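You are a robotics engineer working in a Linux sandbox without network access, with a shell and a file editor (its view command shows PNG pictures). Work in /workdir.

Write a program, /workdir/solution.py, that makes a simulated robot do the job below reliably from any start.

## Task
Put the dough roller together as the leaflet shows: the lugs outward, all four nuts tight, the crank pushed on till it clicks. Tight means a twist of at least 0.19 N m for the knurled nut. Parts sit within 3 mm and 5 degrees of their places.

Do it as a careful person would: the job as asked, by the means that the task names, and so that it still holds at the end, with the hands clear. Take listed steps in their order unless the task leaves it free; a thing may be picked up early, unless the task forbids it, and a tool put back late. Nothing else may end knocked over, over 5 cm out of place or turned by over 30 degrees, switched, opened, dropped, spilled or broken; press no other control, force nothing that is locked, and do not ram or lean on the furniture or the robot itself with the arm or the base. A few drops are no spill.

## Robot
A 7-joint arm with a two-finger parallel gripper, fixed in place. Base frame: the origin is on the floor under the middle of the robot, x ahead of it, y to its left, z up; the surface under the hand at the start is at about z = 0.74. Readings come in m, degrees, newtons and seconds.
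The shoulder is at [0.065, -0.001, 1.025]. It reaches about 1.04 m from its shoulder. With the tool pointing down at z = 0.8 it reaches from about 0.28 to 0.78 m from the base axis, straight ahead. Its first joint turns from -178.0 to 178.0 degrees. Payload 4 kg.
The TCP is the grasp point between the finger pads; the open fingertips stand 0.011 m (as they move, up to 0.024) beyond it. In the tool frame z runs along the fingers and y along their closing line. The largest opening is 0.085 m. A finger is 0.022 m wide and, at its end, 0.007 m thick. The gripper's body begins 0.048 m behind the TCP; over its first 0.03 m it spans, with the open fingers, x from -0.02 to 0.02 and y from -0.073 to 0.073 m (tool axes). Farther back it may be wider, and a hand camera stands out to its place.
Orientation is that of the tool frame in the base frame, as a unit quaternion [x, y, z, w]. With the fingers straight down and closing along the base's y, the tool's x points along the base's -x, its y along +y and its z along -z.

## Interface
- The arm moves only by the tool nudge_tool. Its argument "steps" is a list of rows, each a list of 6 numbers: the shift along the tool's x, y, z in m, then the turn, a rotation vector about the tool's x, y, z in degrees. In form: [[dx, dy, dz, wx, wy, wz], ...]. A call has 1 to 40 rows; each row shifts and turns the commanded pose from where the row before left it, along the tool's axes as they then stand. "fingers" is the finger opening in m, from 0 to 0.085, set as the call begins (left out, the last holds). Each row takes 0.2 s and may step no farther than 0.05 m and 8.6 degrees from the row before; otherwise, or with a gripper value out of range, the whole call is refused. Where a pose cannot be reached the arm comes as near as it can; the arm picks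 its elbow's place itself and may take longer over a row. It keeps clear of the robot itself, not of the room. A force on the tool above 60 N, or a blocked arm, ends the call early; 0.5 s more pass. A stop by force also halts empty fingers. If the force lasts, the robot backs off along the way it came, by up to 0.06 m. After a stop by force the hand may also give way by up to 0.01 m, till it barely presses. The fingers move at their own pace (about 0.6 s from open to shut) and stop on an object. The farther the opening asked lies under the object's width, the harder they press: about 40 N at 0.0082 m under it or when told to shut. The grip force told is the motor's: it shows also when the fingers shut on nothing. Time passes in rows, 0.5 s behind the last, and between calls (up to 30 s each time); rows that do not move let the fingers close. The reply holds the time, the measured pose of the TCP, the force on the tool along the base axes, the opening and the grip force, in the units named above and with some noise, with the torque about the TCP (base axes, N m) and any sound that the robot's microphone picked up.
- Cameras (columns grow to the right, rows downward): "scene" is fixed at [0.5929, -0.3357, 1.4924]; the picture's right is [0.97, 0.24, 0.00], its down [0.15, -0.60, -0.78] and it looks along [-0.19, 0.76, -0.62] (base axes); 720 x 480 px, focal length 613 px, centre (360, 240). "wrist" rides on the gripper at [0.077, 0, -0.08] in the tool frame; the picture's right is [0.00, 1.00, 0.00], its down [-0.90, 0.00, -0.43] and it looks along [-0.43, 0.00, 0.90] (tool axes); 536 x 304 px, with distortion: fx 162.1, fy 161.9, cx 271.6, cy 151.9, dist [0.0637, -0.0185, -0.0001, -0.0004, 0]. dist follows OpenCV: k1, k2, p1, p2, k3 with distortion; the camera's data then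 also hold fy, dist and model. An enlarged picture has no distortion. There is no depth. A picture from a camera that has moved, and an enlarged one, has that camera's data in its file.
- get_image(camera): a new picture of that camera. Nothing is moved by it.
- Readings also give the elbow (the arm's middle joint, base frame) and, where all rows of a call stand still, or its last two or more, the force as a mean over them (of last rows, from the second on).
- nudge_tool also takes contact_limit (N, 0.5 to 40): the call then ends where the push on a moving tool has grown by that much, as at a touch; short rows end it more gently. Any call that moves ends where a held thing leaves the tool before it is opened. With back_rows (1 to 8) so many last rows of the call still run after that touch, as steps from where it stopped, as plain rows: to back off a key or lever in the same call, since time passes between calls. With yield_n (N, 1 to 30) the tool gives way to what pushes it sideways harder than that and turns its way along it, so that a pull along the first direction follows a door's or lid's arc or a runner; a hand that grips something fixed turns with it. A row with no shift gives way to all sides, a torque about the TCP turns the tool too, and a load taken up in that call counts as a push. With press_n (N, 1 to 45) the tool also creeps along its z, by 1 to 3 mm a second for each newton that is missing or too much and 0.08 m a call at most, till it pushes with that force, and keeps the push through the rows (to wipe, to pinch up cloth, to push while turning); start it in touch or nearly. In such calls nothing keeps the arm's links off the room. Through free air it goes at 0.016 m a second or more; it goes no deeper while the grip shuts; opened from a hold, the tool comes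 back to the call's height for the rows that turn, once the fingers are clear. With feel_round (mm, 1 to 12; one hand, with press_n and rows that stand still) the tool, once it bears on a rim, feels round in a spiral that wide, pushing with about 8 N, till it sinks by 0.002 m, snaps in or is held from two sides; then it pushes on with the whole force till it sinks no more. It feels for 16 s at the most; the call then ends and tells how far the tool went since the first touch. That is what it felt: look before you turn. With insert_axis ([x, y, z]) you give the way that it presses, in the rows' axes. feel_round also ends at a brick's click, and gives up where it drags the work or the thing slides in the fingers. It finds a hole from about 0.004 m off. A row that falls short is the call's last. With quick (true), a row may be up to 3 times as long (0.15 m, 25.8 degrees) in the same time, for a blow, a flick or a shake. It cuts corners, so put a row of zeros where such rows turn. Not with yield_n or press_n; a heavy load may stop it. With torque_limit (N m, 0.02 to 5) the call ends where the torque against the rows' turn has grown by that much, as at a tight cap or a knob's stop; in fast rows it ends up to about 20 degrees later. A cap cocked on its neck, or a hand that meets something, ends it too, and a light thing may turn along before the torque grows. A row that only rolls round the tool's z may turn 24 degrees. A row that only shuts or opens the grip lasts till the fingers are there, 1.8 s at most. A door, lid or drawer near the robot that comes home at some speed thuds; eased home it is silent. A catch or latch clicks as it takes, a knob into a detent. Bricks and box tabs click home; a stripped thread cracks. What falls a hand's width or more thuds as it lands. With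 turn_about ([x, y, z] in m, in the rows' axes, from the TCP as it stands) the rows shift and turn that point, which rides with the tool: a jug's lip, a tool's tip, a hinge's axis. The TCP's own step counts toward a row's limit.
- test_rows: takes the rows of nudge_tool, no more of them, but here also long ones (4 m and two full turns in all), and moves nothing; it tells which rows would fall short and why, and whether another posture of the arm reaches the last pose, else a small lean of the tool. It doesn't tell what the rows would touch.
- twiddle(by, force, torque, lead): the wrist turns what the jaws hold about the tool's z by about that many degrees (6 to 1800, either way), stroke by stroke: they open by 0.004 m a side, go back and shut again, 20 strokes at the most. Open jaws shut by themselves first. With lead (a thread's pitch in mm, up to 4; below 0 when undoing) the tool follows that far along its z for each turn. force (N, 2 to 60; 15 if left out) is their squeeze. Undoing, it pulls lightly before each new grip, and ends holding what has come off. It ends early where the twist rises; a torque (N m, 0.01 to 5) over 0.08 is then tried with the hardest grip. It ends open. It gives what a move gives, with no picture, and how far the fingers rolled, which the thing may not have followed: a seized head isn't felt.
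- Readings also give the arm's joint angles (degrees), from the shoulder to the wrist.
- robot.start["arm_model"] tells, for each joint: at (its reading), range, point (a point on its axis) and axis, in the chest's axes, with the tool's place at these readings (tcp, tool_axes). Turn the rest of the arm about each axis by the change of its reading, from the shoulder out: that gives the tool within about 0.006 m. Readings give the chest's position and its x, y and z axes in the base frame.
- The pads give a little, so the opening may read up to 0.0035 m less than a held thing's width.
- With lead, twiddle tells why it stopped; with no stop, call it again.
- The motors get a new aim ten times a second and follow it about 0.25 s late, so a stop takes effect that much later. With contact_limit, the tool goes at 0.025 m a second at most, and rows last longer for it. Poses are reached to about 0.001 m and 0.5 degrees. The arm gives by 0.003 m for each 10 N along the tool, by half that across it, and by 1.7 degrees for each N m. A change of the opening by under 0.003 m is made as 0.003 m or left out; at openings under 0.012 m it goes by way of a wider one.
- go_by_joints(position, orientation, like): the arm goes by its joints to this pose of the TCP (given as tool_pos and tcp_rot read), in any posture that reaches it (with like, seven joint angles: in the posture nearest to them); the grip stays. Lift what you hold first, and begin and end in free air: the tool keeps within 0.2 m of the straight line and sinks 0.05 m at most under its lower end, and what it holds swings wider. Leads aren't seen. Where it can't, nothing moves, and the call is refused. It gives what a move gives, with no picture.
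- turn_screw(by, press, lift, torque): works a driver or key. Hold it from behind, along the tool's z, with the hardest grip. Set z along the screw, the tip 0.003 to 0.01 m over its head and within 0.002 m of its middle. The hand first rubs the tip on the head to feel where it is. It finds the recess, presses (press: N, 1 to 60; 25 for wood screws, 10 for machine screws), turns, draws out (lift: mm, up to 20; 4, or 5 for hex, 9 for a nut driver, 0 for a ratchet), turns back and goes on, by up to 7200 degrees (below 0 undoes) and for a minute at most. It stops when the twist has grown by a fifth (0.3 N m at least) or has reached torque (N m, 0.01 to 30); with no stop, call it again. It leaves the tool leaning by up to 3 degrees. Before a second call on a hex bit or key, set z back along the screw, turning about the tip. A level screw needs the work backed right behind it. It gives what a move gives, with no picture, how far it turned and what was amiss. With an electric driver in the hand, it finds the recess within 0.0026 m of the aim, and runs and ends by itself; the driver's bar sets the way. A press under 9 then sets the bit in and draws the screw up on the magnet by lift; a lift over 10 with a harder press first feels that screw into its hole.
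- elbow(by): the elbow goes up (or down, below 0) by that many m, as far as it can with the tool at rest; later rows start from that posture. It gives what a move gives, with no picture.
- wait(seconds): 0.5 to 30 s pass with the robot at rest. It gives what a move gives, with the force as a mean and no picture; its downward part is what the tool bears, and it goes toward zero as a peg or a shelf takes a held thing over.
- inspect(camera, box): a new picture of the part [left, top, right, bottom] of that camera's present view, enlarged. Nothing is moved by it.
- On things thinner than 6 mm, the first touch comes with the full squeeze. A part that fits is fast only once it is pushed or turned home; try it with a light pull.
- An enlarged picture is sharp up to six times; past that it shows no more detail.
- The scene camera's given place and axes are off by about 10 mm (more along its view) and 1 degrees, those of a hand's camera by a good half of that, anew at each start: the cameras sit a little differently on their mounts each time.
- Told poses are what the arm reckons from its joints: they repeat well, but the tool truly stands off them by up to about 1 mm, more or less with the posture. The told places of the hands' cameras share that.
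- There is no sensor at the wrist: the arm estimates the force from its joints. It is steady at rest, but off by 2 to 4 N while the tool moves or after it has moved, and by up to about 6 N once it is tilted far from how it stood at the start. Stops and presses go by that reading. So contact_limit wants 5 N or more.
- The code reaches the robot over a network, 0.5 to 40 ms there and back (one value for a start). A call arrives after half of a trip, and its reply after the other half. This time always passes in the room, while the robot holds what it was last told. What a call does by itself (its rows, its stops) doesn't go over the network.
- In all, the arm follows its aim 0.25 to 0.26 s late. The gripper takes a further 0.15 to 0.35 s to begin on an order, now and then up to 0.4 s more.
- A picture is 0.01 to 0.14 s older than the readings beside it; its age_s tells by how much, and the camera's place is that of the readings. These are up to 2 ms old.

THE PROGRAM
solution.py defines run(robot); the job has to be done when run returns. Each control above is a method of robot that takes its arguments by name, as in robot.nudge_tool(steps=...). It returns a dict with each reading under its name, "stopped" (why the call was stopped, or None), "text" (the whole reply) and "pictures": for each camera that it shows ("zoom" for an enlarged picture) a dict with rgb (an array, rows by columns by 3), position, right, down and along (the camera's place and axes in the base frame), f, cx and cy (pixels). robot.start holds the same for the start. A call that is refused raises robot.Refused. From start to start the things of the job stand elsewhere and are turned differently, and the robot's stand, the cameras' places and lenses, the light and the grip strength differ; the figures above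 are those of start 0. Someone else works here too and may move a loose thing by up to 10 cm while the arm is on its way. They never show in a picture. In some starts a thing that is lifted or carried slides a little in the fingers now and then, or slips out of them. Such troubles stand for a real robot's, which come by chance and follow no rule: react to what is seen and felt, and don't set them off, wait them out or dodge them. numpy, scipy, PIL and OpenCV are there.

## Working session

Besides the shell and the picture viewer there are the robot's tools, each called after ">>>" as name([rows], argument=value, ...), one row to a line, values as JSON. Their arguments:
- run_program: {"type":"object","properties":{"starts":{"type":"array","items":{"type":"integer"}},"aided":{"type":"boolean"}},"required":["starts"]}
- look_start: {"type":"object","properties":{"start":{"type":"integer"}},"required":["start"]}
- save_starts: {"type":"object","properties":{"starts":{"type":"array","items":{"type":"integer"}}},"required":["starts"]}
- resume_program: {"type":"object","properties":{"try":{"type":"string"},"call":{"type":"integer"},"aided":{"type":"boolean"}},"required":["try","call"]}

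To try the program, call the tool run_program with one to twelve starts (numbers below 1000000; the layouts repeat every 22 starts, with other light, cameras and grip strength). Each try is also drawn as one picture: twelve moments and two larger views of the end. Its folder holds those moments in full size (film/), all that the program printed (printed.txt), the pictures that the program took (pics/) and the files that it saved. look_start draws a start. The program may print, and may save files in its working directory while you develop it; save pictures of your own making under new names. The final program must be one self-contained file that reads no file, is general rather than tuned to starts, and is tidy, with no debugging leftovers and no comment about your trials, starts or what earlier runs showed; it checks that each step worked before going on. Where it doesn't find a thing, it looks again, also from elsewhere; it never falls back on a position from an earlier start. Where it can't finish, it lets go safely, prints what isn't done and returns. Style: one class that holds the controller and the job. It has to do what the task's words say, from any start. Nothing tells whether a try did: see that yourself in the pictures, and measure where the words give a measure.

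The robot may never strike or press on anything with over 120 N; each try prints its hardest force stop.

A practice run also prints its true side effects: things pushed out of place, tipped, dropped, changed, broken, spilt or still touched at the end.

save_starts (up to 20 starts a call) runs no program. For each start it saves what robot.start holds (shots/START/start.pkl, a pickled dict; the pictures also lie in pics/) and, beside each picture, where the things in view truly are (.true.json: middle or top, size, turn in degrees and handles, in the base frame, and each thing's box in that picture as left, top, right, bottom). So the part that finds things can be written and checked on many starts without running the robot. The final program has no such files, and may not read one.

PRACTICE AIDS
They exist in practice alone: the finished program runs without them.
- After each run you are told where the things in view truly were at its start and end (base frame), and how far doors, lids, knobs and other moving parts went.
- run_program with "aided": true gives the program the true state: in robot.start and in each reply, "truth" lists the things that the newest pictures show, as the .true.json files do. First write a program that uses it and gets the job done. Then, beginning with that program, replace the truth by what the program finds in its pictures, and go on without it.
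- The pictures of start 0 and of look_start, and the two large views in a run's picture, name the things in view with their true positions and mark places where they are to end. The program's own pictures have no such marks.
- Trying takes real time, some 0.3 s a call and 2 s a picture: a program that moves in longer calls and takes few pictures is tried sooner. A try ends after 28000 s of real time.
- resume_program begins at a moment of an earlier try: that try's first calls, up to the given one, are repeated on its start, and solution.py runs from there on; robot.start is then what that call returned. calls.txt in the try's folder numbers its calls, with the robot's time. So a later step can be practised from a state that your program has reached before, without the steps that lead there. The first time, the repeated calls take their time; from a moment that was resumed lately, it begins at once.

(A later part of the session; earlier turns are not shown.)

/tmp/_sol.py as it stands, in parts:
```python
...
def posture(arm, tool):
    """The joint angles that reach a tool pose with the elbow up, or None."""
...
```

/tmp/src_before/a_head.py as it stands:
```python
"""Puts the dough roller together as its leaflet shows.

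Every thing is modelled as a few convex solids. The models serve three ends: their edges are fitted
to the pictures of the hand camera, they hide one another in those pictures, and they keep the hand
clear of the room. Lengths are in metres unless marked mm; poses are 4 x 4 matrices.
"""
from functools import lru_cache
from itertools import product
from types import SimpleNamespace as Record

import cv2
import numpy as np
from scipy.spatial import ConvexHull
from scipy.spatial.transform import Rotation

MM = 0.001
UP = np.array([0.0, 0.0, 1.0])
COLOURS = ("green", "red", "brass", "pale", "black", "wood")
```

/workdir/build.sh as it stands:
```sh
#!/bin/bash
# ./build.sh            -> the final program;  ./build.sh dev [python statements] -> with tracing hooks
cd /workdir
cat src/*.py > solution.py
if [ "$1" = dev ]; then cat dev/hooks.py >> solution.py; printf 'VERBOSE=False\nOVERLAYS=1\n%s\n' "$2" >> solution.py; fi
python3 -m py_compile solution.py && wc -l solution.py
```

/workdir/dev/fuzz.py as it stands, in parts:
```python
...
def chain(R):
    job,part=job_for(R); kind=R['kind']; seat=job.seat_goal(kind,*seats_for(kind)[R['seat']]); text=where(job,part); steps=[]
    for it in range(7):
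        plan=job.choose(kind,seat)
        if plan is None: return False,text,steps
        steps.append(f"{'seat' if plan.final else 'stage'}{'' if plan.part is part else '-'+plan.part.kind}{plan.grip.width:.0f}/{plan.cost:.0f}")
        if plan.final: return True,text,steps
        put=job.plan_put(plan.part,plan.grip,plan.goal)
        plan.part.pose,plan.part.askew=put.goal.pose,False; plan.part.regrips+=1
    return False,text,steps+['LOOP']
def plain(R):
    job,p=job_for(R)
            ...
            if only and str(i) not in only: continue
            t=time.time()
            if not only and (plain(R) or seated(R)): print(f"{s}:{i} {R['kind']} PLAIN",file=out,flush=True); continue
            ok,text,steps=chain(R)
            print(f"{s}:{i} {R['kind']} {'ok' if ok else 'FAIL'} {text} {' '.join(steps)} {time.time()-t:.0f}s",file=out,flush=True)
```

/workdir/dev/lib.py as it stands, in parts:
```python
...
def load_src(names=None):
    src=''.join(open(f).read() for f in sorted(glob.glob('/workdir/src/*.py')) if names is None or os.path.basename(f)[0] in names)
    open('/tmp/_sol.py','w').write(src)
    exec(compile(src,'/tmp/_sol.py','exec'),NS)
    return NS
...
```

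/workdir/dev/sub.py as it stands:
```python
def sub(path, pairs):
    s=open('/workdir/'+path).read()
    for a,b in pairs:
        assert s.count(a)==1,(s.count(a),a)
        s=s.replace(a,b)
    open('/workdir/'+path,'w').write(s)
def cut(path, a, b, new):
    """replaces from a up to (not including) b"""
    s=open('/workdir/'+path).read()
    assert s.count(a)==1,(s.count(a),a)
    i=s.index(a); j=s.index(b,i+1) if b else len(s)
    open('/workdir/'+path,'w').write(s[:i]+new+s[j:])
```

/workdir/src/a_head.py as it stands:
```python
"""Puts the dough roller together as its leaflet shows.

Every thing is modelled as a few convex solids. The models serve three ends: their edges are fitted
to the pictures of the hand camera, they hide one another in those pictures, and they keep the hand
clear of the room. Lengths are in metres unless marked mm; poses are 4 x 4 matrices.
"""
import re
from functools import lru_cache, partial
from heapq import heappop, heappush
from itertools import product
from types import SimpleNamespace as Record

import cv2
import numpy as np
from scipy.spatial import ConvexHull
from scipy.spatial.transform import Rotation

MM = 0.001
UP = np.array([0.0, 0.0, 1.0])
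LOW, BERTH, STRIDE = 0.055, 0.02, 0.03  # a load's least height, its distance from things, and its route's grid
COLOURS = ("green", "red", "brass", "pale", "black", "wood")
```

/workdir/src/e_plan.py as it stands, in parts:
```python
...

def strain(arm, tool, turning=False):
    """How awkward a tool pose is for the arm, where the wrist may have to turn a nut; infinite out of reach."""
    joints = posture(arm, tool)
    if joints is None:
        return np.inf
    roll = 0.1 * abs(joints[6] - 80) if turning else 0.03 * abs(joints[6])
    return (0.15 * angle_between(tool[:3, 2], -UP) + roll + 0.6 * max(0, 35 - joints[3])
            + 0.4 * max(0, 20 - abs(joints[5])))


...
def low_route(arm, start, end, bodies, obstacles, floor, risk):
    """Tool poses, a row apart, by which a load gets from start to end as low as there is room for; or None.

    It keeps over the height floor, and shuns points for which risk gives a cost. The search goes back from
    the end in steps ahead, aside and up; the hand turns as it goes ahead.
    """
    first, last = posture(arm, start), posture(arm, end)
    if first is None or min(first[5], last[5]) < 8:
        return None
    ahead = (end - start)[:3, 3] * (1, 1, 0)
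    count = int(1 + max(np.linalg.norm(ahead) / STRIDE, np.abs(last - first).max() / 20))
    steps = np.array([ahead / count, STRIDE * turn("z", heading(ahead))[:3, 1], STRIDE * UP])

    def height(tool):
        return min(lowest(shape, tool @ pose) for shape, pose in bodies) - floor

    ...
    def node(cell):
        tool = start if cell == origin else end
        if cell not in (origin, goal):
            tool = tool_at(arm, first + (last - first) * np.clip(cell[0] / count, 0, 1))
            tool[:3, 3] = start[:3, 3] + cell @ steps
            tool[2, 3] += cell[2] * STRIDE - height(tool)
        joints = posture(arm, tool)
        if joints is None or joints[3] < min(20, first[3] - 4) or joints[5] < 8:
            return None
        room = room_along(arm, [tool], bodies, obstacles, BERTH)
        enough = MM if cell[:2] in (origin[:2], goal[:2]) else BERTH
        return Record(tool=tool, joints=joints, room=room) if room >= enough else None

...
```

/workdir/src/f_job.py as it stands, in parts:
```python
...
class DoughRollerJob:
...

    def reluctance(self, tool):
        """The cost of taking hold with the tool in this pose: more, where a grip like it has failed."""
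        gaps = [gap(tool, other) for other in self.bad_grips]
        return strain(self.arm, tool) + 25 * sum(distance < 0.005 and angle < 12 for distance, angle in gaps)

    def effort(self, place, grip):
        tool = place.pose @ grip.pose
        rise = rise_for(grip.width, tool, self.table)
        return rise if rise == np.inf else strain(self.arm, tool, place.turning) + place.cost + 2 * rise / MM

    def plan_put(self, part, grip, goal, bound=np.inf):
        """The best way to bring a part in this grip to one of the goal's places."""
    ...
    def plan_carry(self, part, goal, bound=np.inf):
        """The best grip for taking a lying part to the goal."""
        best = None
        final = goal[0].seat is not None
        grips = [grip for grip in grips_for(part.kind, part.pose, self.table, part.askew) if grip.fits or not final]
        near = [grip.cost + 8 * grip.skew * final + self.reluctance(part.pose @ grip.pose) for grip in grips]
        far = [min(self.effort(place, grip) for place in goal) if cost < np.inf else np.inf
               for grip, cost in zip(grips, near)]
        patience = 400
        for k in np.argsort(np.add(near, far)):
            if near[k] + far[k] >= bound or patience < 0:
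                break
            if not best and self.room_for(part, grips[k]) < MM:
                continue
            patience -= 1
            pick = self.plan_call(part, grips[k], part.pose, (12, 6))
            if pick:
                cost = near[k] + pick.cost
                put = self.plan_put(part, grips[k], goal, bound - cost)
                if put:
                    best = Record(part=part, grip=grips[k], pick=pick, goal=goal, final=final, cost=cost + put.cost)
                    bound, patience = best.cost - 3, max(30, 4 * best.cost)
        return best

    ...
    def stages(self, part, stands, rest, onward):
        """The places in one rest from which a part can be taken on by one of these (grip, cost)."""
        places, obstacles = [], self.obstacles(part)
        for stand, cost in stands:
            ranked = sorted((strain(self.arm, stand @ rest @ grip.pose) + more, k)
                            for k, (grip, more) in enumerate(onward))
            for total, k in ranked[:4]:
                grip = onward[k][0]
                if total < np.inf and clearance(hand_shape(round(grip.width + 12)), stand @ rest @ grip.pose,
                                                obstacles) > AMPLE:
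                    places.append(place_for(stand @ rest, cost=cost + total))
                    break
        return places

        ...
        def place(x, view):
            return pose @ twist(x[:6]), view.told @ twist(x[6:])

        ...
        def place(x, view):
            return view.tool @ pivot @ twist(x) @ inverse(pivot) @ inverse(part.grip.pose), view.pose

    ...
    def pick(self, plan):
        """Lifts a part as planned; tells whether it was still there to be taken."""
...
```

```bash
cd /workdir && cp -r src dev/old/src_029b && python3 - <<'E'
import sys; sys.path.insert(0,'dev')
from sub import sub
sub('src/a_head.py',[
('''LOW, BERTH, STRIDE = 0.055, 0.02, 0.03  # a load's least height, its distance from things, and its route's grid
''','''LOW, BERTH, STRIDE = 0.055, 0.02, 0.03  # a load's least height, its distance from things, and its route's grid
BENT = 8  # the least bend of the wrist on such a route, in degrees
''')])
sub('src/e_plan.py',[
('''def strain(arm, tool, turning=False):
    """How awkward a tool pose is for the arm, where the wrist may have to turn a nut; infinite out of reach."""
''','''def strain(arm, tool, turning=False, low=False):
    """How awkward a tool pose is for the arm; infinite out of reach.

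    turning: the wrist is to turn a nut there; low: a load is to come or go by a low route.
    """
'''),
('''            + 0.4 * max(0, 20 - abs(joints[5])))
''','''            + 0.4 * max(0, 20 - abs(joints[5])) + 15 * (low and joints[5] < 0))
'''),
('min(first[5], last[5]) < 8:','min(first[5], last[5]) < BENT:'),
('or joints[5] < 8:','or joints[5] < BENT:'),
])
sub('src/f_job.py',[
('''    def reluctance(self, tool):
''','''    def reluctance(self, tool, low=False):
'''),
('return strain(self.arm, tool) + 25 * sum(','return strain(self.arm, tool, low=low) + 25 * sum('),
('''        return rise if rise == np.inf else strain(self.arm, tool, place.turning) + place.cost + 2 * rise / MM
''','''        if rise == np.inf:
            return rise
        return strain(self.arm, tool, place.turning, place.seat is None) + place.cost + 2 * rise / MM
'''),
('''        near = [grip.cost + 8 * grip.skew * final + self.reluctance(part.pose @ grip.pose) for grip in grips]
''','''        near = [grip.cost + 8 * grip.skew * final + self.reluctance(part.pose @ grip.pose, True) for grip in grips]
'''),
('''sorted((strain(self.arm, stand @ rest @ grip.pose) + more, k)''','''sorted((strain(self.arm, stand @ rest @ grip.pose, low=True) + more, k)'''),
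])
E
grep -n "def free_stands" -A18 src/f_job.py; grep -c . dev/fuzz/c.txt; grep -c FAIL dev/fuzz/c.txt; grep -c PLAIN dev/fuzz/c.txt; grep -v PLAIN dev/fuzz/c.txt | head -70; cut -d: -f1 dev/fuzz/c.txt | sort -u | tr '\n' ' '
```

```text
303:    def free_stands(self, part):
304-        """Roomy places on the table, among those where things have been seen standing, each turned every way."""
305-        hull = ConvexHull(np.array(self.ground)).equations
306-        grid = np.array([(x, y, 0) for x in np.arange(-0.5, 0.5, 0.025) for y in np.arange(-0.3, 0.3, 0.025)])
307-        spots = carry(self.frame.pose, grid)
308-        spots = spots[(spots[:, :2] @ hull[:, :2].T + hull[:, 2]).max(1) < 0.01 - 0.5 * part.shape.radius]
309-        room = np.min([np.linalg.norm(spots[:, None, :2] - carry(pose, shape.probes[::3])[None, :, :2], axis=2).min(1)
310-                       - (0.04 if shape.high[2] > 0.1 else 0) for shape, pose in self.obstacles(part)], axis=0)
311-        room -= part.shape.radius
312-        reach = np.linalg.norm(spots[:, :2] - self.arm.shoulder[:2], axis=1)
313-        costs = 60 * abs(reach - 0.5) + 400 * np.maximum(0, 0.05 - room)
314-        chosen = []
315-        for k in np.argsort(costs):
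316-            if room[k] > 0 and all(np.linalg.norm(spots[k] - other) > 0.07 for other, _ in chosen):
317-                chosen.append((spots[k], costs[k]))
318-        return [(shift(*spot) @ turn("z", yaw), cost) for spot, cost in chosen[:5] for yaw in range(0, 360, 20)]
319-
320-    def rest_goal(self, part):
321-        """Where to set a part down in any of its rests, or else turned as it is; a roller goes into the cradle."""
31
22
0
0:43 bridge ok [-144, 50, 6] tilt 0 low -0 r0.64 stage59/29 seat22/4 8s
2:45 bridge FAIL [31, 27, 116] tilt 25 low 106 r0.46  10s
2:47 bridge FAIL [7, 29, 116] tilt 65 low 103 r0.46  8s
5:34 bridge FAIL [-136, -15, 14] tilt 13 low -0 r0.55  7s
5:37 bridge FAIL [-225, -18, 6] tilt 0 low -0 r0.58  7s
7:44 bridge FAIL [73, 11, 160] tilt 41 low 137 r0.55 stage61/14 14s
9:41 bridge FAIL [-73, 30, 148] tilt 57 low 109 r0.56 stage22/0 18s
0:1 bush FAIL [-34, 39, 28] tilt 90 low 10 r0.60  15s
10:6 bush FAIL [-58, 4, 20] tilt 0 low 10 r0.51  14s
18:4 bush FAIL [24, 80, 10] tilt 180 low -0 r0.70  10s
18:5 bush FAIL [40, 36, 20] tilt 0 low 10 r0.65  11s
4:0 bush FAIL [-27, -28, 20] tilt 0 low 10 r0.49  13s
8:0 bush ok [-44, 238, 18] tilt 90 low -0 r0.73 stage32/0 stage44/60 seat15/25 9s
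9:2 bush FAIL [-25, -40, 20] tilt 180 low 10 r0.47  13s
3:61 crank FAIL [166, 96, 36] tilt 90 low -0 r0.59 stage12/0 12s
0:58 nut FAIL [-12, 29, 113] tilt 159 low 101 r0.59  16s
10:61 nut FAIL [12, 33, 119] tilt 98 low 105 r0.58 stage25/0 18s
10:67 nut FAIL [121, 10, 13] tilt 90 low -0 r0.65  11s
12:53 nut FAIL [47, 28, 113] tilt 91 low 100 r0.53  11s
12:61 nut ok [-40, 30, 118] tilt 80 low 105 r0.53 stage25/22 stage26/22 seat26/1 17s
18:46 nut FAIL [-54, 31, 119] tilt 92 low 106 r0.69  20s
1:62 nut FAIL [65, 28, 112] tilt 148 low 99 r0.53  10s
3:56 nut ok [211, 53, 13] tilt 90 low -0 r0.55 stage16/249 stage26/23 seat26/1 6s
4:43 nut FAIL [-75, 46, 117] tilt 166 low 106 r0.57  14s
5:40 nut ok [-56, 32, 119] tilt 104 low 104 r0.57 stage28/26 stage26/27 seat26/1 16s
6:53 nut ok [-221, -12, 13] tilt 90 low -0 r0.49 stage25/0 stage26/24 seat26/0 11s
6:61 nut FAIL [70, 28, 112] tilt 154 low 100 r0.57  12s
3:32 pressure block FAIL [46, 77, 15] tilt 164 low -0 r0.58  13s
9:52 nut ok [-11, 33, 119] tilt 97 low 105 r0.52 stage24/0 stage26/27 seat26/1 21s
7:35 pressure block ok [-60, 40, 127] tilt 103 low 106 r0.51 stage49/16 stage44/46 seat15/19 16s
18:19 spacer ok [99, 97, 18] tilt 90 low -0 r0.68 stage53/17 seat44/83 23s
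0 1 10 12 18 2 3 4 5 6 7 8 9 
```

```bash
cd /workdir && python3 - <<'E'
import sys; sys.path.insert(0,'dev')
from sub import sub
sub('src/f_job.py',[
('''        costs = 60 * abs(reach - 0.5) + 400 * np.maximum(0, 0.05 - room)
''','''        way = np.linalg.norm(spots[:, :2] - part.pose[:2, 3], axis=1)
        costs = 60 * abs(reach - 0.5) + 400 * np.maximum(0, 0.05 - room) + 12 * way
''')])
sub('dev/lib.py',[("glob.glob('/workdir/src/*.py')","glob.glob(os.environ.get('SRC','/workdir/src')+'/*.py')")])
sub('dev/fuzz.py',[
('''        if plan.final: return True,text,steps
        put=job.plan_put(plan.part,plan.grip,plan.goal)
''','''        put=job.plan_put(plan.part,plan.grip,plan.goal)
        if min(posture(job.arm,plan.pick.loaded[1])[5],posture(job.arm,put.loaded[2])[5])<8: steps[-1]+='F'
        if plan.final: return True,text,steps
'''),
('''            t=time.time()
''','''            t=time.time()
            if os.environ.get('KINDS') and R['kind'] not in os.environ['KINDS']: continue
''')])
E
export OMP_NUM_THREADS=1 OPENBLAS_NUM_THREADS=1 KINDS="nut,bush"; rm -f dev/fuzz/old1.txt dev/fuzz/new1.txt
(SRC=/workdir/dev/old/src_029b timeout 560 python3 dev/fuzz.py old1 0 1 2 3 4 5 6 7 & timeout 560 python3 dev/fuzz.py new1 0 1 2 3 4 5 6 7; wait)
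for f in old1 new1; do grep -v PLAIN dev/fuzz/$f.txt | wc -l; done; paste -d'\n' <(grep -v PLAIN dev/fuzz/old1.txt) <(grep -v PLAIN dev/fuzz/new1.txt) | cut -c1-130 | head -120
```

```text
92
90
0:0 bush ok [-193, 13, 10] tilt 0 low -0 r0.63 stage36/60 seat15/28 6s
0:0 bush ok [-193, 13, 10] tilt 0 low -0 r0.63 stage36/65 seat15/28 6s
0:1 bush FAIL [-34, 39, 28] tilt 90 low 10 r0.60  12s
0:1 bush FAIL [-34, 39, 28] tilt 90 low 10 r0.60  12s
0:4 bush ok [155, 97, 10] tilt 0 low -0 r0.65 stage44/30 seat15/23 4s
0:4 bush ok [155, 97, 10] tilt 0 low -0 r0.65 stage44/32 seat15/23 4s
0:5 bush ok [152, 90, 10] tilt 0 low -0 r0.64 stage44/32 seat15/23 4s
0:5 bush ok [152, 90, 10] tilt 0 low -0 r0.64 stage44/34 seat15/23 4s
0:8 bush ok [324, -16, 22] tilt 90 low -0 r0.58 seat15/32 0s
0:8 bush ok [324, -16, 22] tilt 90 low -0 r0.58 seat15/32 0s
0:11 bush ok [223, 7, 18] tilt 90 low -0 r0.57 stage20/221 stage44/55 seat15/25 5s
0:11 bush ok [223, 7, 18] tilt 90 low -0 r0.57 stage20/222 stage44/56 seat15/23 4s
0:45 nut ok [-66, -175, 13] tilt 90 low -0 r0.40 stage26/31F seat26/1 3s
0:45 nut ok [-66, -175, 13] tilt 90 low -0 r0.40 stage26/39 seat26/1 2s
0:46 nut ok [-61, -159, 8] tilt 180 low -0 r0.42 stage26/0 stage26/230F stage26/21F seat26/1 17s
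0:46 nut ok [-61, -159, 8] tilt 180 low -0 r0.42 stage26/0 stage26/246 stage26/26 seat26/1 17s
0:47 nut ok [-19, -169, 8] tilt 180 low -0 r0.39 stage26/0 stage26/229F stage26/23F seat26/1 16s
0:47 nut ok [-19, -169, 8] tilt 180 low -0 r0.39 stage26/0 stage26/234 stage26/24 seat26/1 16s
0:48 nut ok [16, -149, 8] tilt 180 low -0 r0.41 stage26/0 stage26/228F stage26/21F seat26/1 17s
0:48 nut ok [16, -149, 8] tilt 180 low -0 r0.41 stage26/0 stage26/234 stage26/24 seat26/1 17s
0:49 nut ok [90, -619, 13] tilt 90 low -0 r0.07 stage26/32F seat26/1 2s
0:49 nut ok [90, -619, 13] tilt 90 low -0 r0.07 stage26/43 seat26/1 2s
0:50 nut ok [-234, -159, 8] tilt 180 low -0 r0.50 stage26/228F stage26/21F seat26/1 5s
0:50 nut ok [-234, -159, 8] tilt 180 low -0 r0.50 stage26/233 stage26/25 seat26/1 5s
0:51 nut ok [-218, -119, 8] tilt 0 low -0 r0.53 seat26/1 0s
0:51 nut ok [-218, -119, 8] tilt 0 low -0 r0.53 seat26/1 0s
0:52 nut ok [216, -19, 8] tilt 180 low -0 r0.54 stage26/230F stage26/24F seat26/0 5s
0:52 nut ok [216, -19, 8] tilt 180 low -0 r0.54 stage26/242 stage26/25 seat26/0 5s
0:53 nut ok [-72, -78, 8] tilt 180 low -0 r0.50 stage26/15F stage26/228F stage26/22F seat26/0 14s
0:53 nut ok [-72, -78, 8] tilt 180 low -0 r0.50 stage26/15F stage26/233 stage26/23 seat26/0 15s
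0:55 nut ok [154, -66, 8] tilt 180 low -0 r0.49 stage26/0 stage26/229F stage26/21F seat26/0 14s
0:55 nut ok [154, -66, 8] tilt 180 low -0 r0.49 stage26/0 stage26/237 stage26/25 seat26/0 15s
0:57 nut ok [136, 88, 8] tilt 0 low -0 r0.64 stage26/3 seat26/0 5s
0:57 nut ok [136, 88, 8] tilt 0 low -0 r0.64 stage26/6 seat26/0 5s
0:58 nut FAIL [-12, 29, 113] tilt 159 low 101 r0.59  13s
0:58 nut FAIL [-12, 29, 113] tilt 159 low 101 r0.59  14s
0:59 nut ok [26, -69, 11] tilt 42 low -0 r0.48 stage26/3F seat26/0 14s
0:59 nut ok [26, -69, 11] tilt 42 low -0 r0.48 stage26/3F seat26/1 14s
1:0 bush ok [209, -123, 10] tilt 0 low -0 r0.39 seat15/26 1s
1:0 bush ok [209, -123, 10] tilt 0 low -0 r0.39 seat15/26 1s
1:1 bush ok [177, -95, 10] tilt 0 low -0 r0.41 seat15/28 2s
1:1 bush ok [177, -95, 10] tilt 0 low -0 r0.41 seat15/28 2s
1:4 bush ok [151, 37, 10] tilt 0 low -0 r0.54 stage44/39 seat15/25 4s
1:4 bush ok [151, 37, 10] tilt 0 low -0 r0.54 stage44/42 seat15/25 4s
1:5 bush ok [429, -174, 18] tilt 90 low -0 r0.47 stage44/55F seat15/25 3s
1:5 bush ok [429, -174, 18] tilt 90 low -0 r0.47 stage44/59 seat15/24 3s
1:6 bush ok [234, 55, 10] tilt 0 low -0 r0.57 seat15/30 1s
1:6 bush ok [234, 55, 10] tilt 0 low -0 r0.57 seat15/30 1s
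1:7 bush ok [345, -156, 10] tilt 180 low -0 r0.43 stage44/221F stage44/57F seat15/25 5s
1:7 bush ok [345, -156, 10] tilt 180 low -0 r0.43 stage44/226 stage44/60 seat15/24 5s
1:40 nut ok [-53, 49, 120] tilt 52 low 108 r0.57 stage26/59 seat26/1 5s
1:40 nut ok [-53, 49, 120] tilt 52 low 108 r0.57 stage26/63 seat26/1 5s
1:41 nut ok [-143, -116, 8] tilt 180 low -0 r0.45 stage26/263F stage26/23F seat26/1 5s
1:41 nut ok [-143, -116, 8] tilt 180 low -0 r0.45 stage26/274 stage26/22 seat26/1 5s
1:44 nut ok [327, 10, 8] tilt 180 low -0 r0.56 stage26/228F stage26/21F seat26/0 4s
1:44 nut ok [327, 10, 8] tilt 180 low -0 r0.56 stage26/234 stage26/25 seat26/1 5s
1:45 nut ok [340, -54, 8] tilt 180 low -0 r0.51 stage26/227F stage26/21F seat26/0 4s
1:45 nut ok [340, -54, 8] tilt 180 low -0 r0.51 stage26/233 stage26/24 seat26/0 4s
1:46 nut ok [375, 52, 13] tilt 90 low -0 r0.62 stage26/41F seat26/0 2s
1:46 nut ok [375, 52, 13] tilt 90 low -0 r0.62 stage26/47 seat26/0 2s
1:47 nut ok [162, -152, 13] tilt 90 low -0 r0.35 stage26/25F seat26/0 2s
1:47 nut ok [162, -152, 13] tilt 90 low -0 r0.35 stage26/31 seat26/0 2s
1:49 nut ok [44, 217, 13] tilt 90 low -0 r0.72 stage26/5F stage26/228F stage26/22F seat26/0 10s
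1:49 nut ok [44, 217, 13] tilt 90 low -0 r0.72 stage26/5 stage26/234 stage26/25 seat26/1 10s
1:51 nut ok [210, 6, 11] tilt 38 low -0 r0.52 stage26/13 seat26/0 4s
1:51 nut ok [210, 6, 11] tilt 38 low -0 r0.52 stage26/13 seat26/0 4s
1:53 nut ok [102, -8, 181] tilt 90 low 168 r0.49 stage26/27F seat26/1 2s
1:53 nut ok [102, -8, 181] tilt 90 low 168 r0.49 stage26/33 seat26/1 2s
1:56 nut ok [312, -73, 8] tilt 180 low -0 r0.48 stage26/227F stage26/21F seat26/0 5s
1:56 nut ok [312, -73, 8] tilt 180 low -0 r0.48 stage26/233 stage26/25 seat26/1 4s
1:57 nut ok [389, -96, 8] tilt 180 low -0 r0.50 stage26/227F stage26/21F seat26/0 4s
1:57 nut ok [389, -96, 8] tilt 180 low -0 r0.50 stage26/232 stage26/24 seat26/1 4s
1:58 nut ok [99, 101, 8] tilt 180 low -0 r0.60 stage26/0 stage26/230F stage26/20F seat26/0 15s
1:58 nut ok [99, 101, 8] tilt 180 low -0 r0.60 stage26/0 stage26/245F stage26/27 seat26/0 16s
1:59 nut ok [159, 59, 13] tilt 90 low -0 r0.56 stage26/27F seat26/1 2s
1:59 nut ok [159, 59, 13] tilt 90 low -0 r0.56 stage26/33 seat26/0 2s
1:60 nut ok [374, -107, 8] tilt 180 low -0 r0.48 stage26/228F stage26/21F seat26/0 5s
1:60 nut ok [374, -107, 8] tilt 180 low -0 r0.48 stage26/233 stage26/24 seat26/1 5s
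1:61 nut ok [318, -107, 8] tilt 180 low -0 r0.45 stage26/243F stage26/22F seat26/0 4s
1:61 nut ok [318, -107, 8] tilt 180 low -0 r0.45 stage26/264F stage26/21 seat26/1 5s
1:62 nut FAIL [65, 28, 112] tilt 148 low 99 r0.53  9s
1:62 nut FAIL [65, 28, 112] tilt 148 low 99 r0.53  9s
1:63 nut ok [312, -80, 8] tilt 180 low -0 r0.47 stage26/228F stage26/22F seat26/0 5s
1:63 nut ok [312, -80, 8] tilt 180 low -0 r0.47 stage26/233 stage26/24 seat26/1 5s
2:0 bush ok [-155, 15, 18] tilt 146 low -0 r0.49 stage44/0 stage44/223F stage44/61F seat15/26 14s
2:0 bush ok [-155, 15, 18] tilt 146 low -0 r0.49 stage44/0 stage44/229 stage44/61 seat15/24 16s
2:1 bush ok [44, -183, 10] tilt 0 low -0 r0.25 seat15/30 1s
2:1 bush ok [44, -183, 10] tilt 0 low -0 r0.25 seat15/30 1s
2:2 bush ok [47, -178, 10] tilt 0 low -0 r0.25 seat15/28 1s
2:2 bush ok [47, -178, 10] tilt 0 low -0 r0.25 seat15/28 1s
2:3 bush ok [-67, -164, 10] tilt 0 low -0 r0.29 stage36/44 seat15/28 4s
2:3 bush ok [-67, -164, 10] tilt 0 low -0 r0.29 stage36/49 seat15/28 3s
2:6 bush ok [186, 149, 10] tilt 180 low -0 r0.59 stage44/225F stage44/62F seat15/25 5s
2:6 bush ok [186, 149, 10] tilt 180 low -0 r0.59 stage44/232 stage44/61 seat15/23 5s
2:7 bush ok [321, 72, 10] tilt 0 low -0 r0.57 seat15/23 1s
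2:7 bush ok [321, 72, 10] tilt 0 low -0 r0.57 seat15/23 1s
2:8 bush ok [248, 0, 10] tilt 180 low -0 r0.47 stage44/223F stage44/62F seat15/25 5s
2:8 bush ok [248, 0, 10] tilt 180 low -0 r0.47 stage44/230 stage44/61 seat15/23 5s
2:9 bush ok [232, 70, 10] tilt 0 low -0 r0.53 seat15/24 1s
2:9 bush ok [232, 70, 10] tilt 0 low -0 r0.53 seat15/24 1s
2:10 bush ok [134, 22, 21] tilt 34 low -0 r0.46 seat15/57 4s
2:10 bush ok [134, 22, 21] tilt 34 low -0 r0.46 seat15/57 4s
2:11 bush ok [266, 97, 10] tilt 0 low -0 r0.57 seat15/24 1s
2:11 bush ok [266, 97, 10] tilt 0 low -0 r0.57 seat15/24 1s
2:52 nut ok [-233, -155, 13] tilt 90 low -0 r0.39 stage26/32F seat26/1 2s
2:52 nut ok [-233, -155, 13] tilt 90 low -0 r0.39 stage26/50 seat26/1 3s
2:53 nut ok [-127, 5, 8] tilt 180 low -0 r0.47 stage26/0 stage26/230F stage26/21F seat26/1 15s
2:53 nut ok [-127, 5, 8] tilt 180 low -0 r0.47 stage26/0 stage26/245F stage26/21 seat26/1 15s
2:54 nut ok [-60, 34, 119] tilt 104 low 105 r0.48 stage26/30F stage26/228F stage26/22F seat26/1 17s
2:54 nut ok [-60, 34, 119] tilt 104 low 105 r0.48 stage26/30 stage26/232 stage26/23 seat26/1 17s
2:55 nut ok [-339, -193, 8] tilt 180 low -0 r0.45 stage26/228F stage26/22F seat26/1 5s
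2:55 nut ok [-339, -193, 8] tilt 180 low -0 r0.45 stage26/235 stage26/30 seat26/1 5s
2:58 nut ok [-82, -92, 8] tilt 0 low -0 r0.36 seat26/10 1s
2:58 nut ok [-82, -92, 8] tilt 0 low -0 r0.36 seat26/10 1s
2:59 nut ok [-50, -124, 13] tilt 90 low -0 r0.32 stage26/216 stage26/20F seat26/1 5s
2:59 nut ok [-50, -124, 13] tilt 90 low -0 r0.32 stage26/221 stage26/27 seat26/1 5s
2:62 nut ok [-144, -206, 8] tilt 180 low -0 r0.29 stage26/227F stage26/21F seat26/0 5s
2:62 nut ok [-144, -206, 8] tilt 180 low -0 r0.29 stage26/237 stage26/28 seat26/0 4s
2:63 nut ok [-184, -124, 8] tilt 180 low -0 r0.38 stage26/227F stage26/22F seat26/0 4s
2:63 nut ok [-184, -124, 8] tilt 180 low -0 r0.38 stage26/237 stage26/28 seat26/0 5s
```

```bash
cd /workdir; export OMP_NUM_THREADS=1 OPENBLAS_NUM_THREADS=1; (python3 dev/t_plan.py 0 1 2 3 4 5 6 7 8 9 > /tmp/plan_b0.txt &  python3 dev/t_plan.py 10 11 12 13 14 15 16 17 18 19 > /tmp/plan_b1.txt; wait); cat /tmp/plan_b0.txt /tmp/plan_b1.txt > /tmp/plan_b.txt; diff <(sed 's/ | [0-9.]*s$//' /tmp/plan_a.txt) <(sed 's/ | [0-9.]*s$//' /tmp/plan_b.txt) | cut -c1-150 | grep -v "^---" | head -120; grep -c STAGE /tmp/plan_a.txt /tmp/plan_b.txt; grep "NO PLAN" /tmp/plan_b.txt
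```

```text
3c3
<   bush            STAGE w44 cost 29 | pick r0.64 lean 0->50 j4 57 j6 61 j7 -34 c0 | put lean 0->155 j4 90 j6 42 j7 83 c27
>   bush            STAGE w44 cost 31 | pick r0.64 lean 0->50 j4 57 j6 61 j7 -34 c0 | put lean 0->155 j4 90 j6 42 j7 83 c29
31,34c31,34
<   nut             STAGE w26 cost 8 | pick r0.59 lean 10->57 j4 58 j6 70 j7 -25 c3 | put lean 10->60 j4 83 j6 57 j7 1 c2
<   nut             seat  w26 cost 0 | pick r0.50 lean 0->150 j4 96 j6 39 j7 1 c0 | put lean 0->-105 j4 91 j6 61 j7 76 c0
<   nut             STAGE w26 cost 6 | pick r0.66 lean 10->34 j4 40 j6 77 j7 -51 c0 | put lean 10->60 j4 83 j6 57 j7 1 c2
<   nut             seat  w26 cost 0 | pick r0.50 lean 0->60 j4 96 j6 39 j7 1 c0 | put lean 0->165 j4 79 j6 67 j7 76 c0
>   nut             STAGE w26 cost 10 | pick r0.59 lean 10->57 j4 58 j6 70 j7 -25 c3 | put lean 10->60 j4 82 j6 57 j7 -9 c4
>   nut             seat  w26 cost 1 | pick r0.50 lean 0->165 j4 95 j6 40 j7 4 c0 | put lean 0->-105 j4 91 j6 61 j7 76 c0
>   nut             STAGE w26 cost 9 | pick r0.66 lean 10->34 j4 40 j6 77 j7 -51 c0 | put lean 10->60 j4 82 j6 57 j7 -9 c5
>   nut             seat  w26 cost 1 | pick r0.50 lean 0->75 j4 95 j6 40 j7 4 c0 | put lean 0->165 j4 79 j6 67 j7 76 c0
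38c38
<   bush            STAGE w44 cost 39 | pick r0.63 lean 10->159 j4 61 j6 63 j7 64 c0 | put lean 10->140 j4 76 j6 54 j7 64 c33
>   bush            STAGE w44 cost 42 | pick r0.63 lean 10->159 j4 61 j6 63 j7 64 c0 | put lean 10->140 j4 76 j6 54 j7 64 c35
42,43c42,43
<   spacer          STAGE w44 cost 18 | pick r0.77 lean 15->-106 j4 41 j6 56 j7 -9 c0 | put lean 15->-100 j4 84 j6 31 j7 10 c15
<   spacer          seat  w44 cost 4 | pick r0.63 lean 0->170 j4 62 j6 60 j7 6 c0 | put lean 0->180 j4 104 j6 47 j7 8 c4
>   spacer          STAGE w44 cost 20 | pick r0.77 lean 15->-106 j4 41 j6 56 j7 -9 c0 | put lean 15->-100 j4 86 j6 30 j7 7 c17
>   spacer          seat  w44 cost 4 | pick r0.62 lean 0->170 j4 64 j6 59 j7 4 c0 | put lean 0->180 j4 104 j6 47 j7 8 c4
48,49c48,49
<   bridge          STAGE w22 cost 32 | pick r0.52 lean 35->-128 j4 107 j6 40 j7 -139 c5 | put lean 35->-140 j4 136 j6 -33 j7 2 c9
<   bridge          seat  w22 cost 3 | pick r0.50 lean 0->130 j4 95 j6 39 j7 -19 c0 | put lean 0->180 j4 100 j6 56 j7 7 c3
>   bridge          STAGE w22 cost 43 | pick r0.52 lean 35->-128 j4 107 j6 40 j7 -139 c5 | put lean 35->20 j4 41 j6 98 j7 155 c19
>   bridge          seat  w22 cost 4 | pick r0.50 lean 0->20 j4 95 j6 39 j7 -39 c0 | put lean 0->90 j4 100 j6 56 j7 7 c3
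53c53
<   nut             STAGE w26 cost 2 | pick r0.27 lean 5->49 j4 134 j6 19 j7 -1 c0 | put lean 5->60 j4 89 j6 48 j7 1 c1
>   nut             STAGE w26 cost 5 | pick r0.27 lean 5->49 j4 134 j6 19 j7 -1 c0 | put lean 5->60 j4 89 j6 48 j7 1 c4
58,60c58,59
<   bush            STAGE w44 cost 30 | pick r0.47 lean 0->-7 j4 99 j6 37 j7 -93 c0 | put lean 0->-145 j4 94 j6 39 j7 79 c26
<   bush            seat  w15 cost 23 | pick r0.51 lean 10->-55 j4 110 j6 20 j7 -20 c0 | put lean 10->0 j4 93 j6 50 j7 103 c5
<   driving roller  seat  w44 cost 39 | pick r0.66 lean 0->96 j4 49 j6 68 j7 -131 c0 | put lean 23->-90 j4 114 j6 16 j7 -137 c35
>   bush            seat  w15 cost 42 | pick r0.47 lean 15->83 j4 75 j6 65 j7 -2 c5 | put lean 15->0 j4 93 j6 52 j7 -70 c4
>   driving roller  seat  w44 cost 33 | pick r0.66 lean 0->-174 j4 49 j6 68 j7 49 c0 | put lean 45->-90 j4 134 j6 -36 j7 99 c15
107,108c106,107
<   bush            STAGE w44 cost 46 | pick r0.77 lean 15->-120 j4 41 j6 55 j7 15 c0 | put lean 15->-75 j4 122 j6 20 j7 110 c39
<   bush            seat  w15 cost 28 | pick r0.41 lean 10->-165 j4 126 j6 13 j7 -69 c0 | put lean 10->0 j4 69 j6 67 j7 127 c6
>   bush            STAGE w44 cost 49 | pick r0.77 lean 15->-120 j4 41 j6 55 j7 15 c0 | put lean 15->-115 j4 67 j6 40 j7 14 c42
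>   bush            seat  w15 cost 26 | pick r0.70 lean 10->155 j4 40 j6 70 j7 -90 c0 | put lean 10->-0 j4 69 j6 67 j7 127 c6
111,112c110,111
<   spacer          STAGE w36 cost 47 | pick r0.70 lean 0->97 j4 34 j6 76 j7 25 c17 | put lean 0->135 j4 117 j6 28 j7 83 c14
<   spacer          seat  w44 cost 5 | pick r0.39 lean 0->135 j4 117 j6 27 j7 -6 c0 | put lean 0->-180 j4 77 j6 60 j7 27 c5
>   spacer          STAGE w36 cost 52 | pick r0.70 lean 0->97 j4 34 j6 76 j7 25 c17 | put lean 0->115 j4 65 j6 58 j7 70 c18
>   spacer          seat  w44 cost 5 | pick r0.62 lean 0->115 j4 66 j6 57 j7 -19 c0 | put lean 0->-180 j4 77 j6 60 j7 27 c5
122c121
<   crank           STAGE w24 cost 26 | pick r0.73 lean 10->-173 j4 30 j6 72 j7 -68 c0 | put lean 10->-125 j4 114 j6 18 j7 32 c17
>   crank           STAGE w24 cost 30 | pick r0.73 lean 10->-173 j4 30 j6 72 j7 -68 c0 | put lean 10->-125 j4 114 j6 18 j7 32 c22
126c125
<   bush            STAGE w44 cost 39 | pick r0.76 lean 10->-166 j4 34 j6 64 j7 -10 c0 | put lean 10->-60 j4 71 j6 55 j7 105 c34
>   bush            STAGE w44 cost 41 | pick r0.76 lean 10->-166 j4 34 j6 64 j7 -10 c0 | put lean 10->-60 j4 71 j6 55 j7 105 c36
130c129
<   spacer          STAGE w44 cost 18 | pick r0.65 lean 10->18 j4 35 j6 83 j7 -34 c0 | put lean 10->20 j4 55 j6 73 j7 -7 c16
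>   spacer          STAGE w44 cost 22 | pick r0.65 lean 10->18 j4 35 j6 83 j7 -34 c0 | put lean 10->20 j4 55 j6 73 j7 -7 c19
155,158c154,157
<   nut             STAGE w26 cost 5 | pick r0.58 lean 10->51 j4 62 j6 68 j7 -15 c2 | put lean 10->50 j4 82 j6 57 j7 -2 c2
<   nut             seat  w26 cost 0 | pick r0.50 lean 0->140 j4 95 j6 40 j7 -2 c0 | put lean 0->-120 j4 87 j6 63 j7 78 c0
<   nut             STAGE w26 cost 31 | pick r0.63 lean 60->179 j4 43 j6 89 j7 -129 c1 | put lean 60->-80 j4 119 j6 -60 j7 -1 c10
<   nut             seat  w26 cost 0 | pick r0.50 lean 0->145 j4 95 j6 40 j7 3 c0 | put lean 0->-120 j4 75 j6 69 j7 76 c0
>   nut             STAGE w26 cost 7 | pick r0.58 lean 10->51 j4 62 j6 68 j7 -15 c2 | put lean 10->50 j4 81 j6 57 j7 -5 c4
>   nut             seat  w26 cost 0 | pick r0.50 lean 0->140 j4 94 j6 40 j7 -6 c0 | put lean 0->-120 j4 87 j6 63 j7 78 c0
>   nut             STAGE w26 cost 39 | pick r0.63 lean 60->179 j4 43 j6 89 j7 -129 c1 | put lean 60->-20 j4 58 j6 93 j7 146 c18
>   nut             seat  w26 cost 0 | pick r0.50 lean 0->55 j4 94 j6 40 j7 -1 c0 | put lean 0->150 j4 75 j6 69 j7 76 c0
165c164
<   spacer          STAGE w44 cost 20 | pick r0.73 lean 10->-101 j4 39 j6 64 j7 146 c0 | put lean 10->100 j4 39 j6 82 j7 3 c15
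>   spacer          STAGE w44 cost 22 | pick r0.73 lean 10->-101 j4 39 j6 64 j7 146 c0 | put lean 10->100 j4 39 j6 82 j7 3 c17
169c168
<   pressure block  STAGE w44 cost 31 | pick r0.43 lean 5->48 j4 106 j6 36 j7 -50 c0 | put lean 5->160 j4 116 j6 30 j7 51 c28
>   pressure block  STAGE w44 cost 31 | pick r0.43 lean 5->48 j4 106 j6 36 j7 -50 c0 | put lean 5->160 j4 116 j6 30 j7 51 c29
176c175
<   nut             STAGE w26 cost 13 | pick r0.54 lean 10->178 j4 74 j6 60 j7 27 c4 | put lean 10->160 j4 65 j6 67 j7 6 c6
>   nut             STAGE w26 cost 14 | pick r0.54 lean 10->178 j4 74 j6 60 j7 27 c4 | put lean 10->160 j4 65 j6 67 j7 6 c7
187c186
<   pressure block  STAGE w44 cost 44 | pick r0.76 lean 10->160 j4 19 j6 79 j7 -68 c0 | put lean 10->-160 j4 108 j6 21 j7 -7 c30
>   pressure block  STAGE w44 cost 48 | pick r0.76 lean 10->160 j4 19 j6 79 j7 -68 c0 | put lean 10->-160 j4 108 j6 21 j7 -7 c34
193c192
<   nut             STAGE w26 cost 13 | pick r0.61 lean 30->151 j4 65 j6 64 j7 62 c0 | put lean 30->35 j4 54 j6 90 j7 7 c6
>   nut             STAGE w26 cost 17 | pick r0.61 lean 30->151 j4 65 j6 64 j7 62 c0 | put lean 30->35 j4 54 j6 90 j7 7 c10
195c194
<   nut             STAGE w26 cost 3 | pick r0.25 lean 5->106 j4 138 j6 16 j7 -0 c0 | put lean 5->25 j4 90 j6 48 j7 1 c1
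>   nut             STAGE w26 cost 10 | pick r0.25 lean 5->106 j4 138 j6 16 j7 -0 c0 | put lean 5->25 j4 90 j6 48 j7 1 c7
197c196
<   crank           STAGE w24 cost 54 | pick r0.78 lean 15->-172 j4 32 j6 62 j7 -28 c0 | put lean 15->-170 j4 93 j6 25 j7 -15 c46
>   crank           STAGE w24 cost 56 | pick r0.78 lean 15->-172 j4 32 j6 62 j7 -28 c0 | put lean 15->-170 j4 93 j6 25 j7 -15 c48
207,208c206,207
<   pressure block  STAGE w44 cost 38 | pick r0.89 lean 40->-129 j4 38 j6 31 j7 -40 c0 | put lean 40->-85 j4 118 j6 -35 j7 -22 c28
<   pressure block  seat  w15 cost 21 | pick r0.53 lean 0->5 j4 93 j6 41 j7 -51 c0 | put lean 0->-180 j4 73 j6 66 j7 103 c5
>   pressure block  STAGE w44 cost 45 | pick r0.89 lean 40->-129 j4 38 j6 31 j7 -40 c0 | put lean 40->-45 j4 89 j6 57 j7 139 c36
>   pressure block  seat  w15 cost 19 | pick r0.53 lean 0->45 j4 94 j6 40 j7 -9 c0 | put lean 0->-180 j4 73 j6 66 j7 103 c5
213c212
<   nut             STAGE w26 cost 5 | pick r0.63 lean 10->49 j4 43 j6 78 j7 -24 c0 | put lean 10->65 j4 82 j6 57 j7 2 c2
>   nut             STAGE w26 cost 7 | pick r0.63 lean 10->49 j4 43 j6 78 j7 -24 c0 | put lean 10->65 j4 82 j6 57 j7 2 c5
220,221c219,220
<   spacer          STAGE w44 cost 25 | pick r0.69 lean 0->-157 j4 35 j6 75 j7 32 c0 | put lean 0->45 j4 94 j6 41 j7 -93 c24
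<   spacer          seat  w15 cost 21 | pick r0.51 lean 10->-135 j4 110 j6 22 j7 -5 c0 | put lean 10->180 j4 85 j6 60 j7 -115 c6
>   spacer          STAGE w44 cost 30 | pick r0.69 lean 0->-157 j4 35 j6 75 j7 32 c0 | put lean 0->65 j4 97 j6 40 j7 -79 c29
>   spacer          seat  w15 cost 22 | pick r0.50 lean 10->-115 j4 112 j6 21 j7 18 c0 | put lean 10->180 j4 85 j6 60 j7 -115 c6
231,234c230,233
<   nut             STAGE w26 cost 10 | pick r0.64 lean 10->92 j4 38 j6 82 j7 -7 c6 | put lean 10->50 j4 82 j6 57 j7 2 c2
<   nut             seat  w26 cost 1 | pick r0.50 lean 0->140 j4 95 j6 40 j7 2 c0 | put lean 0->-105 j4 76 j6 68 j7 87 c1
<   crank           STAGE w8 cost 24 | pick r0.73 lean 10->-108 j4 30 j6 66 j7 -3 c0 | put lean 10->-125 j4 106 j6 22 j7 1 c17
<   crank           seat  w24 cost 18 | pick r0.47 lean 10->-35 j4 101 j6 37 j7 -72 c0 | put lean 10->0 j4 84 j6 58 j7 -62 c12
>   nut             STAGE w26 cost 15 | pick r0.64 lean 10->92 j4 38 j6 82 j7 -7 c6 | put lean 10->50 j4 81 j6 57 j7 -10 c8
>   nut             seat  w26 cost 1 | pick r0.51 lean 0->155 j4 94 j6 41 j7 3 c0 | put lean 0->-105 j4 76 j6 68 j7 87 c1
>   crank           STAGE w8 cost 29 | pick r0.73 lean 10->-108 j4 30 j6 66 j7 -3 c0 | put lean 10->-125 j4 105 j6 23 j7 -5 c21
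>   crank           seat  w24 cost 18 | pick r0.48 lean 10->-35 j4 100 j6 37 j7 -76 c0 | put lean 10->0 j4 84 j6 58 j7 -62 c12
240c239
<   spacer          STAGE w36 cost 36 | pick r0.70 lean 0->-124 j4 33 j6 76 j7 44 c19 | put lean 0->140 j4 97 j6 40 j7 -16 c7
>   spacer          STAGE w36 cost 41 | pick r0.70 lean 0->-124 j4 33 j6 76 j7 44 c19 | put lean 0->140 j4 97 j6 40 j7 -16 c12
244c243
<   pressure block  STAGE w44 cost 33 | pick r0.82 lean 25->-91 j4 43 j6 44 j7 26 c0 | put lean 25->-20 j4 90 j6 52 j7 131 c27
>   pressure block  STAGE w44 cost 37 | pick r0.82 lean 25->-91 j4 43 j6 44 j7 26 c0 | put lean 25->-20 j4 90 j6 52 j7 131 c31
251,252c250,251
<   nut             STAGE w26 cost 4 | pick r0.57 lean 10->75 j4 62 j6 68 j7 -3 c0 | put lean 10->130 j4 82 j6 57 j7 -10 c2
<   nut             seat  w26 cost 0 | pick r0.50 lean 0->-125 j4 95 j6 40 j7 2 c0 | put lean 0->-105 j4 71 j6 70 j7 80 c0
>   nut             STAGE w26 cost 5 | pick r0.57 lean 10->75 j4 62 j6 68 j7 -3 c0 | put lean 10->70 j4 83 j6 56 j7 3 c4
>   nut             seat  w26 cost 0 | pick r0.50 lean 0->160 j4 96 j6 39 j7 4 c0 | put lean 0->-105 j4 71 j6 70 j7 80 c0
256,257c255,256
<   bush            STAGE w44 cost 32 | pick r0.67 lean 0->42 j4 46 j6 67 j7 -18 c3 | put lean 0->-165 j4 97 j6 38 j7 74 c27
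<   bush            seat  w15 cost 24 | pick r0.50 lean 10->-75 j4 112 j6 19 j7 -28 c0 | put lean 10->0 j4 62 j6 70 j7 123 c6
>   bush            STAGE w44 cost 35 | pick r0.67 lean 0->42 j4 46 j6 67 j7 -18 c3 | put lean 0->55 j4 101 j6 36 j7 4 c31
/tmp/plan_a.txt:41
/tmp/plan_b.txt:40
```

```bash
cd /workdir && ./build.sh && awk 'length>120' solution.py && cp solution.py dev/old/solution_030.py && ./build.sh dev; df -h /workdir | tail -1; du -sh runs
```

```text
2022 solution.py
2172 solution.py
/dev/vda        252G  3.3G   78G   4% /
1.8G	runs
```

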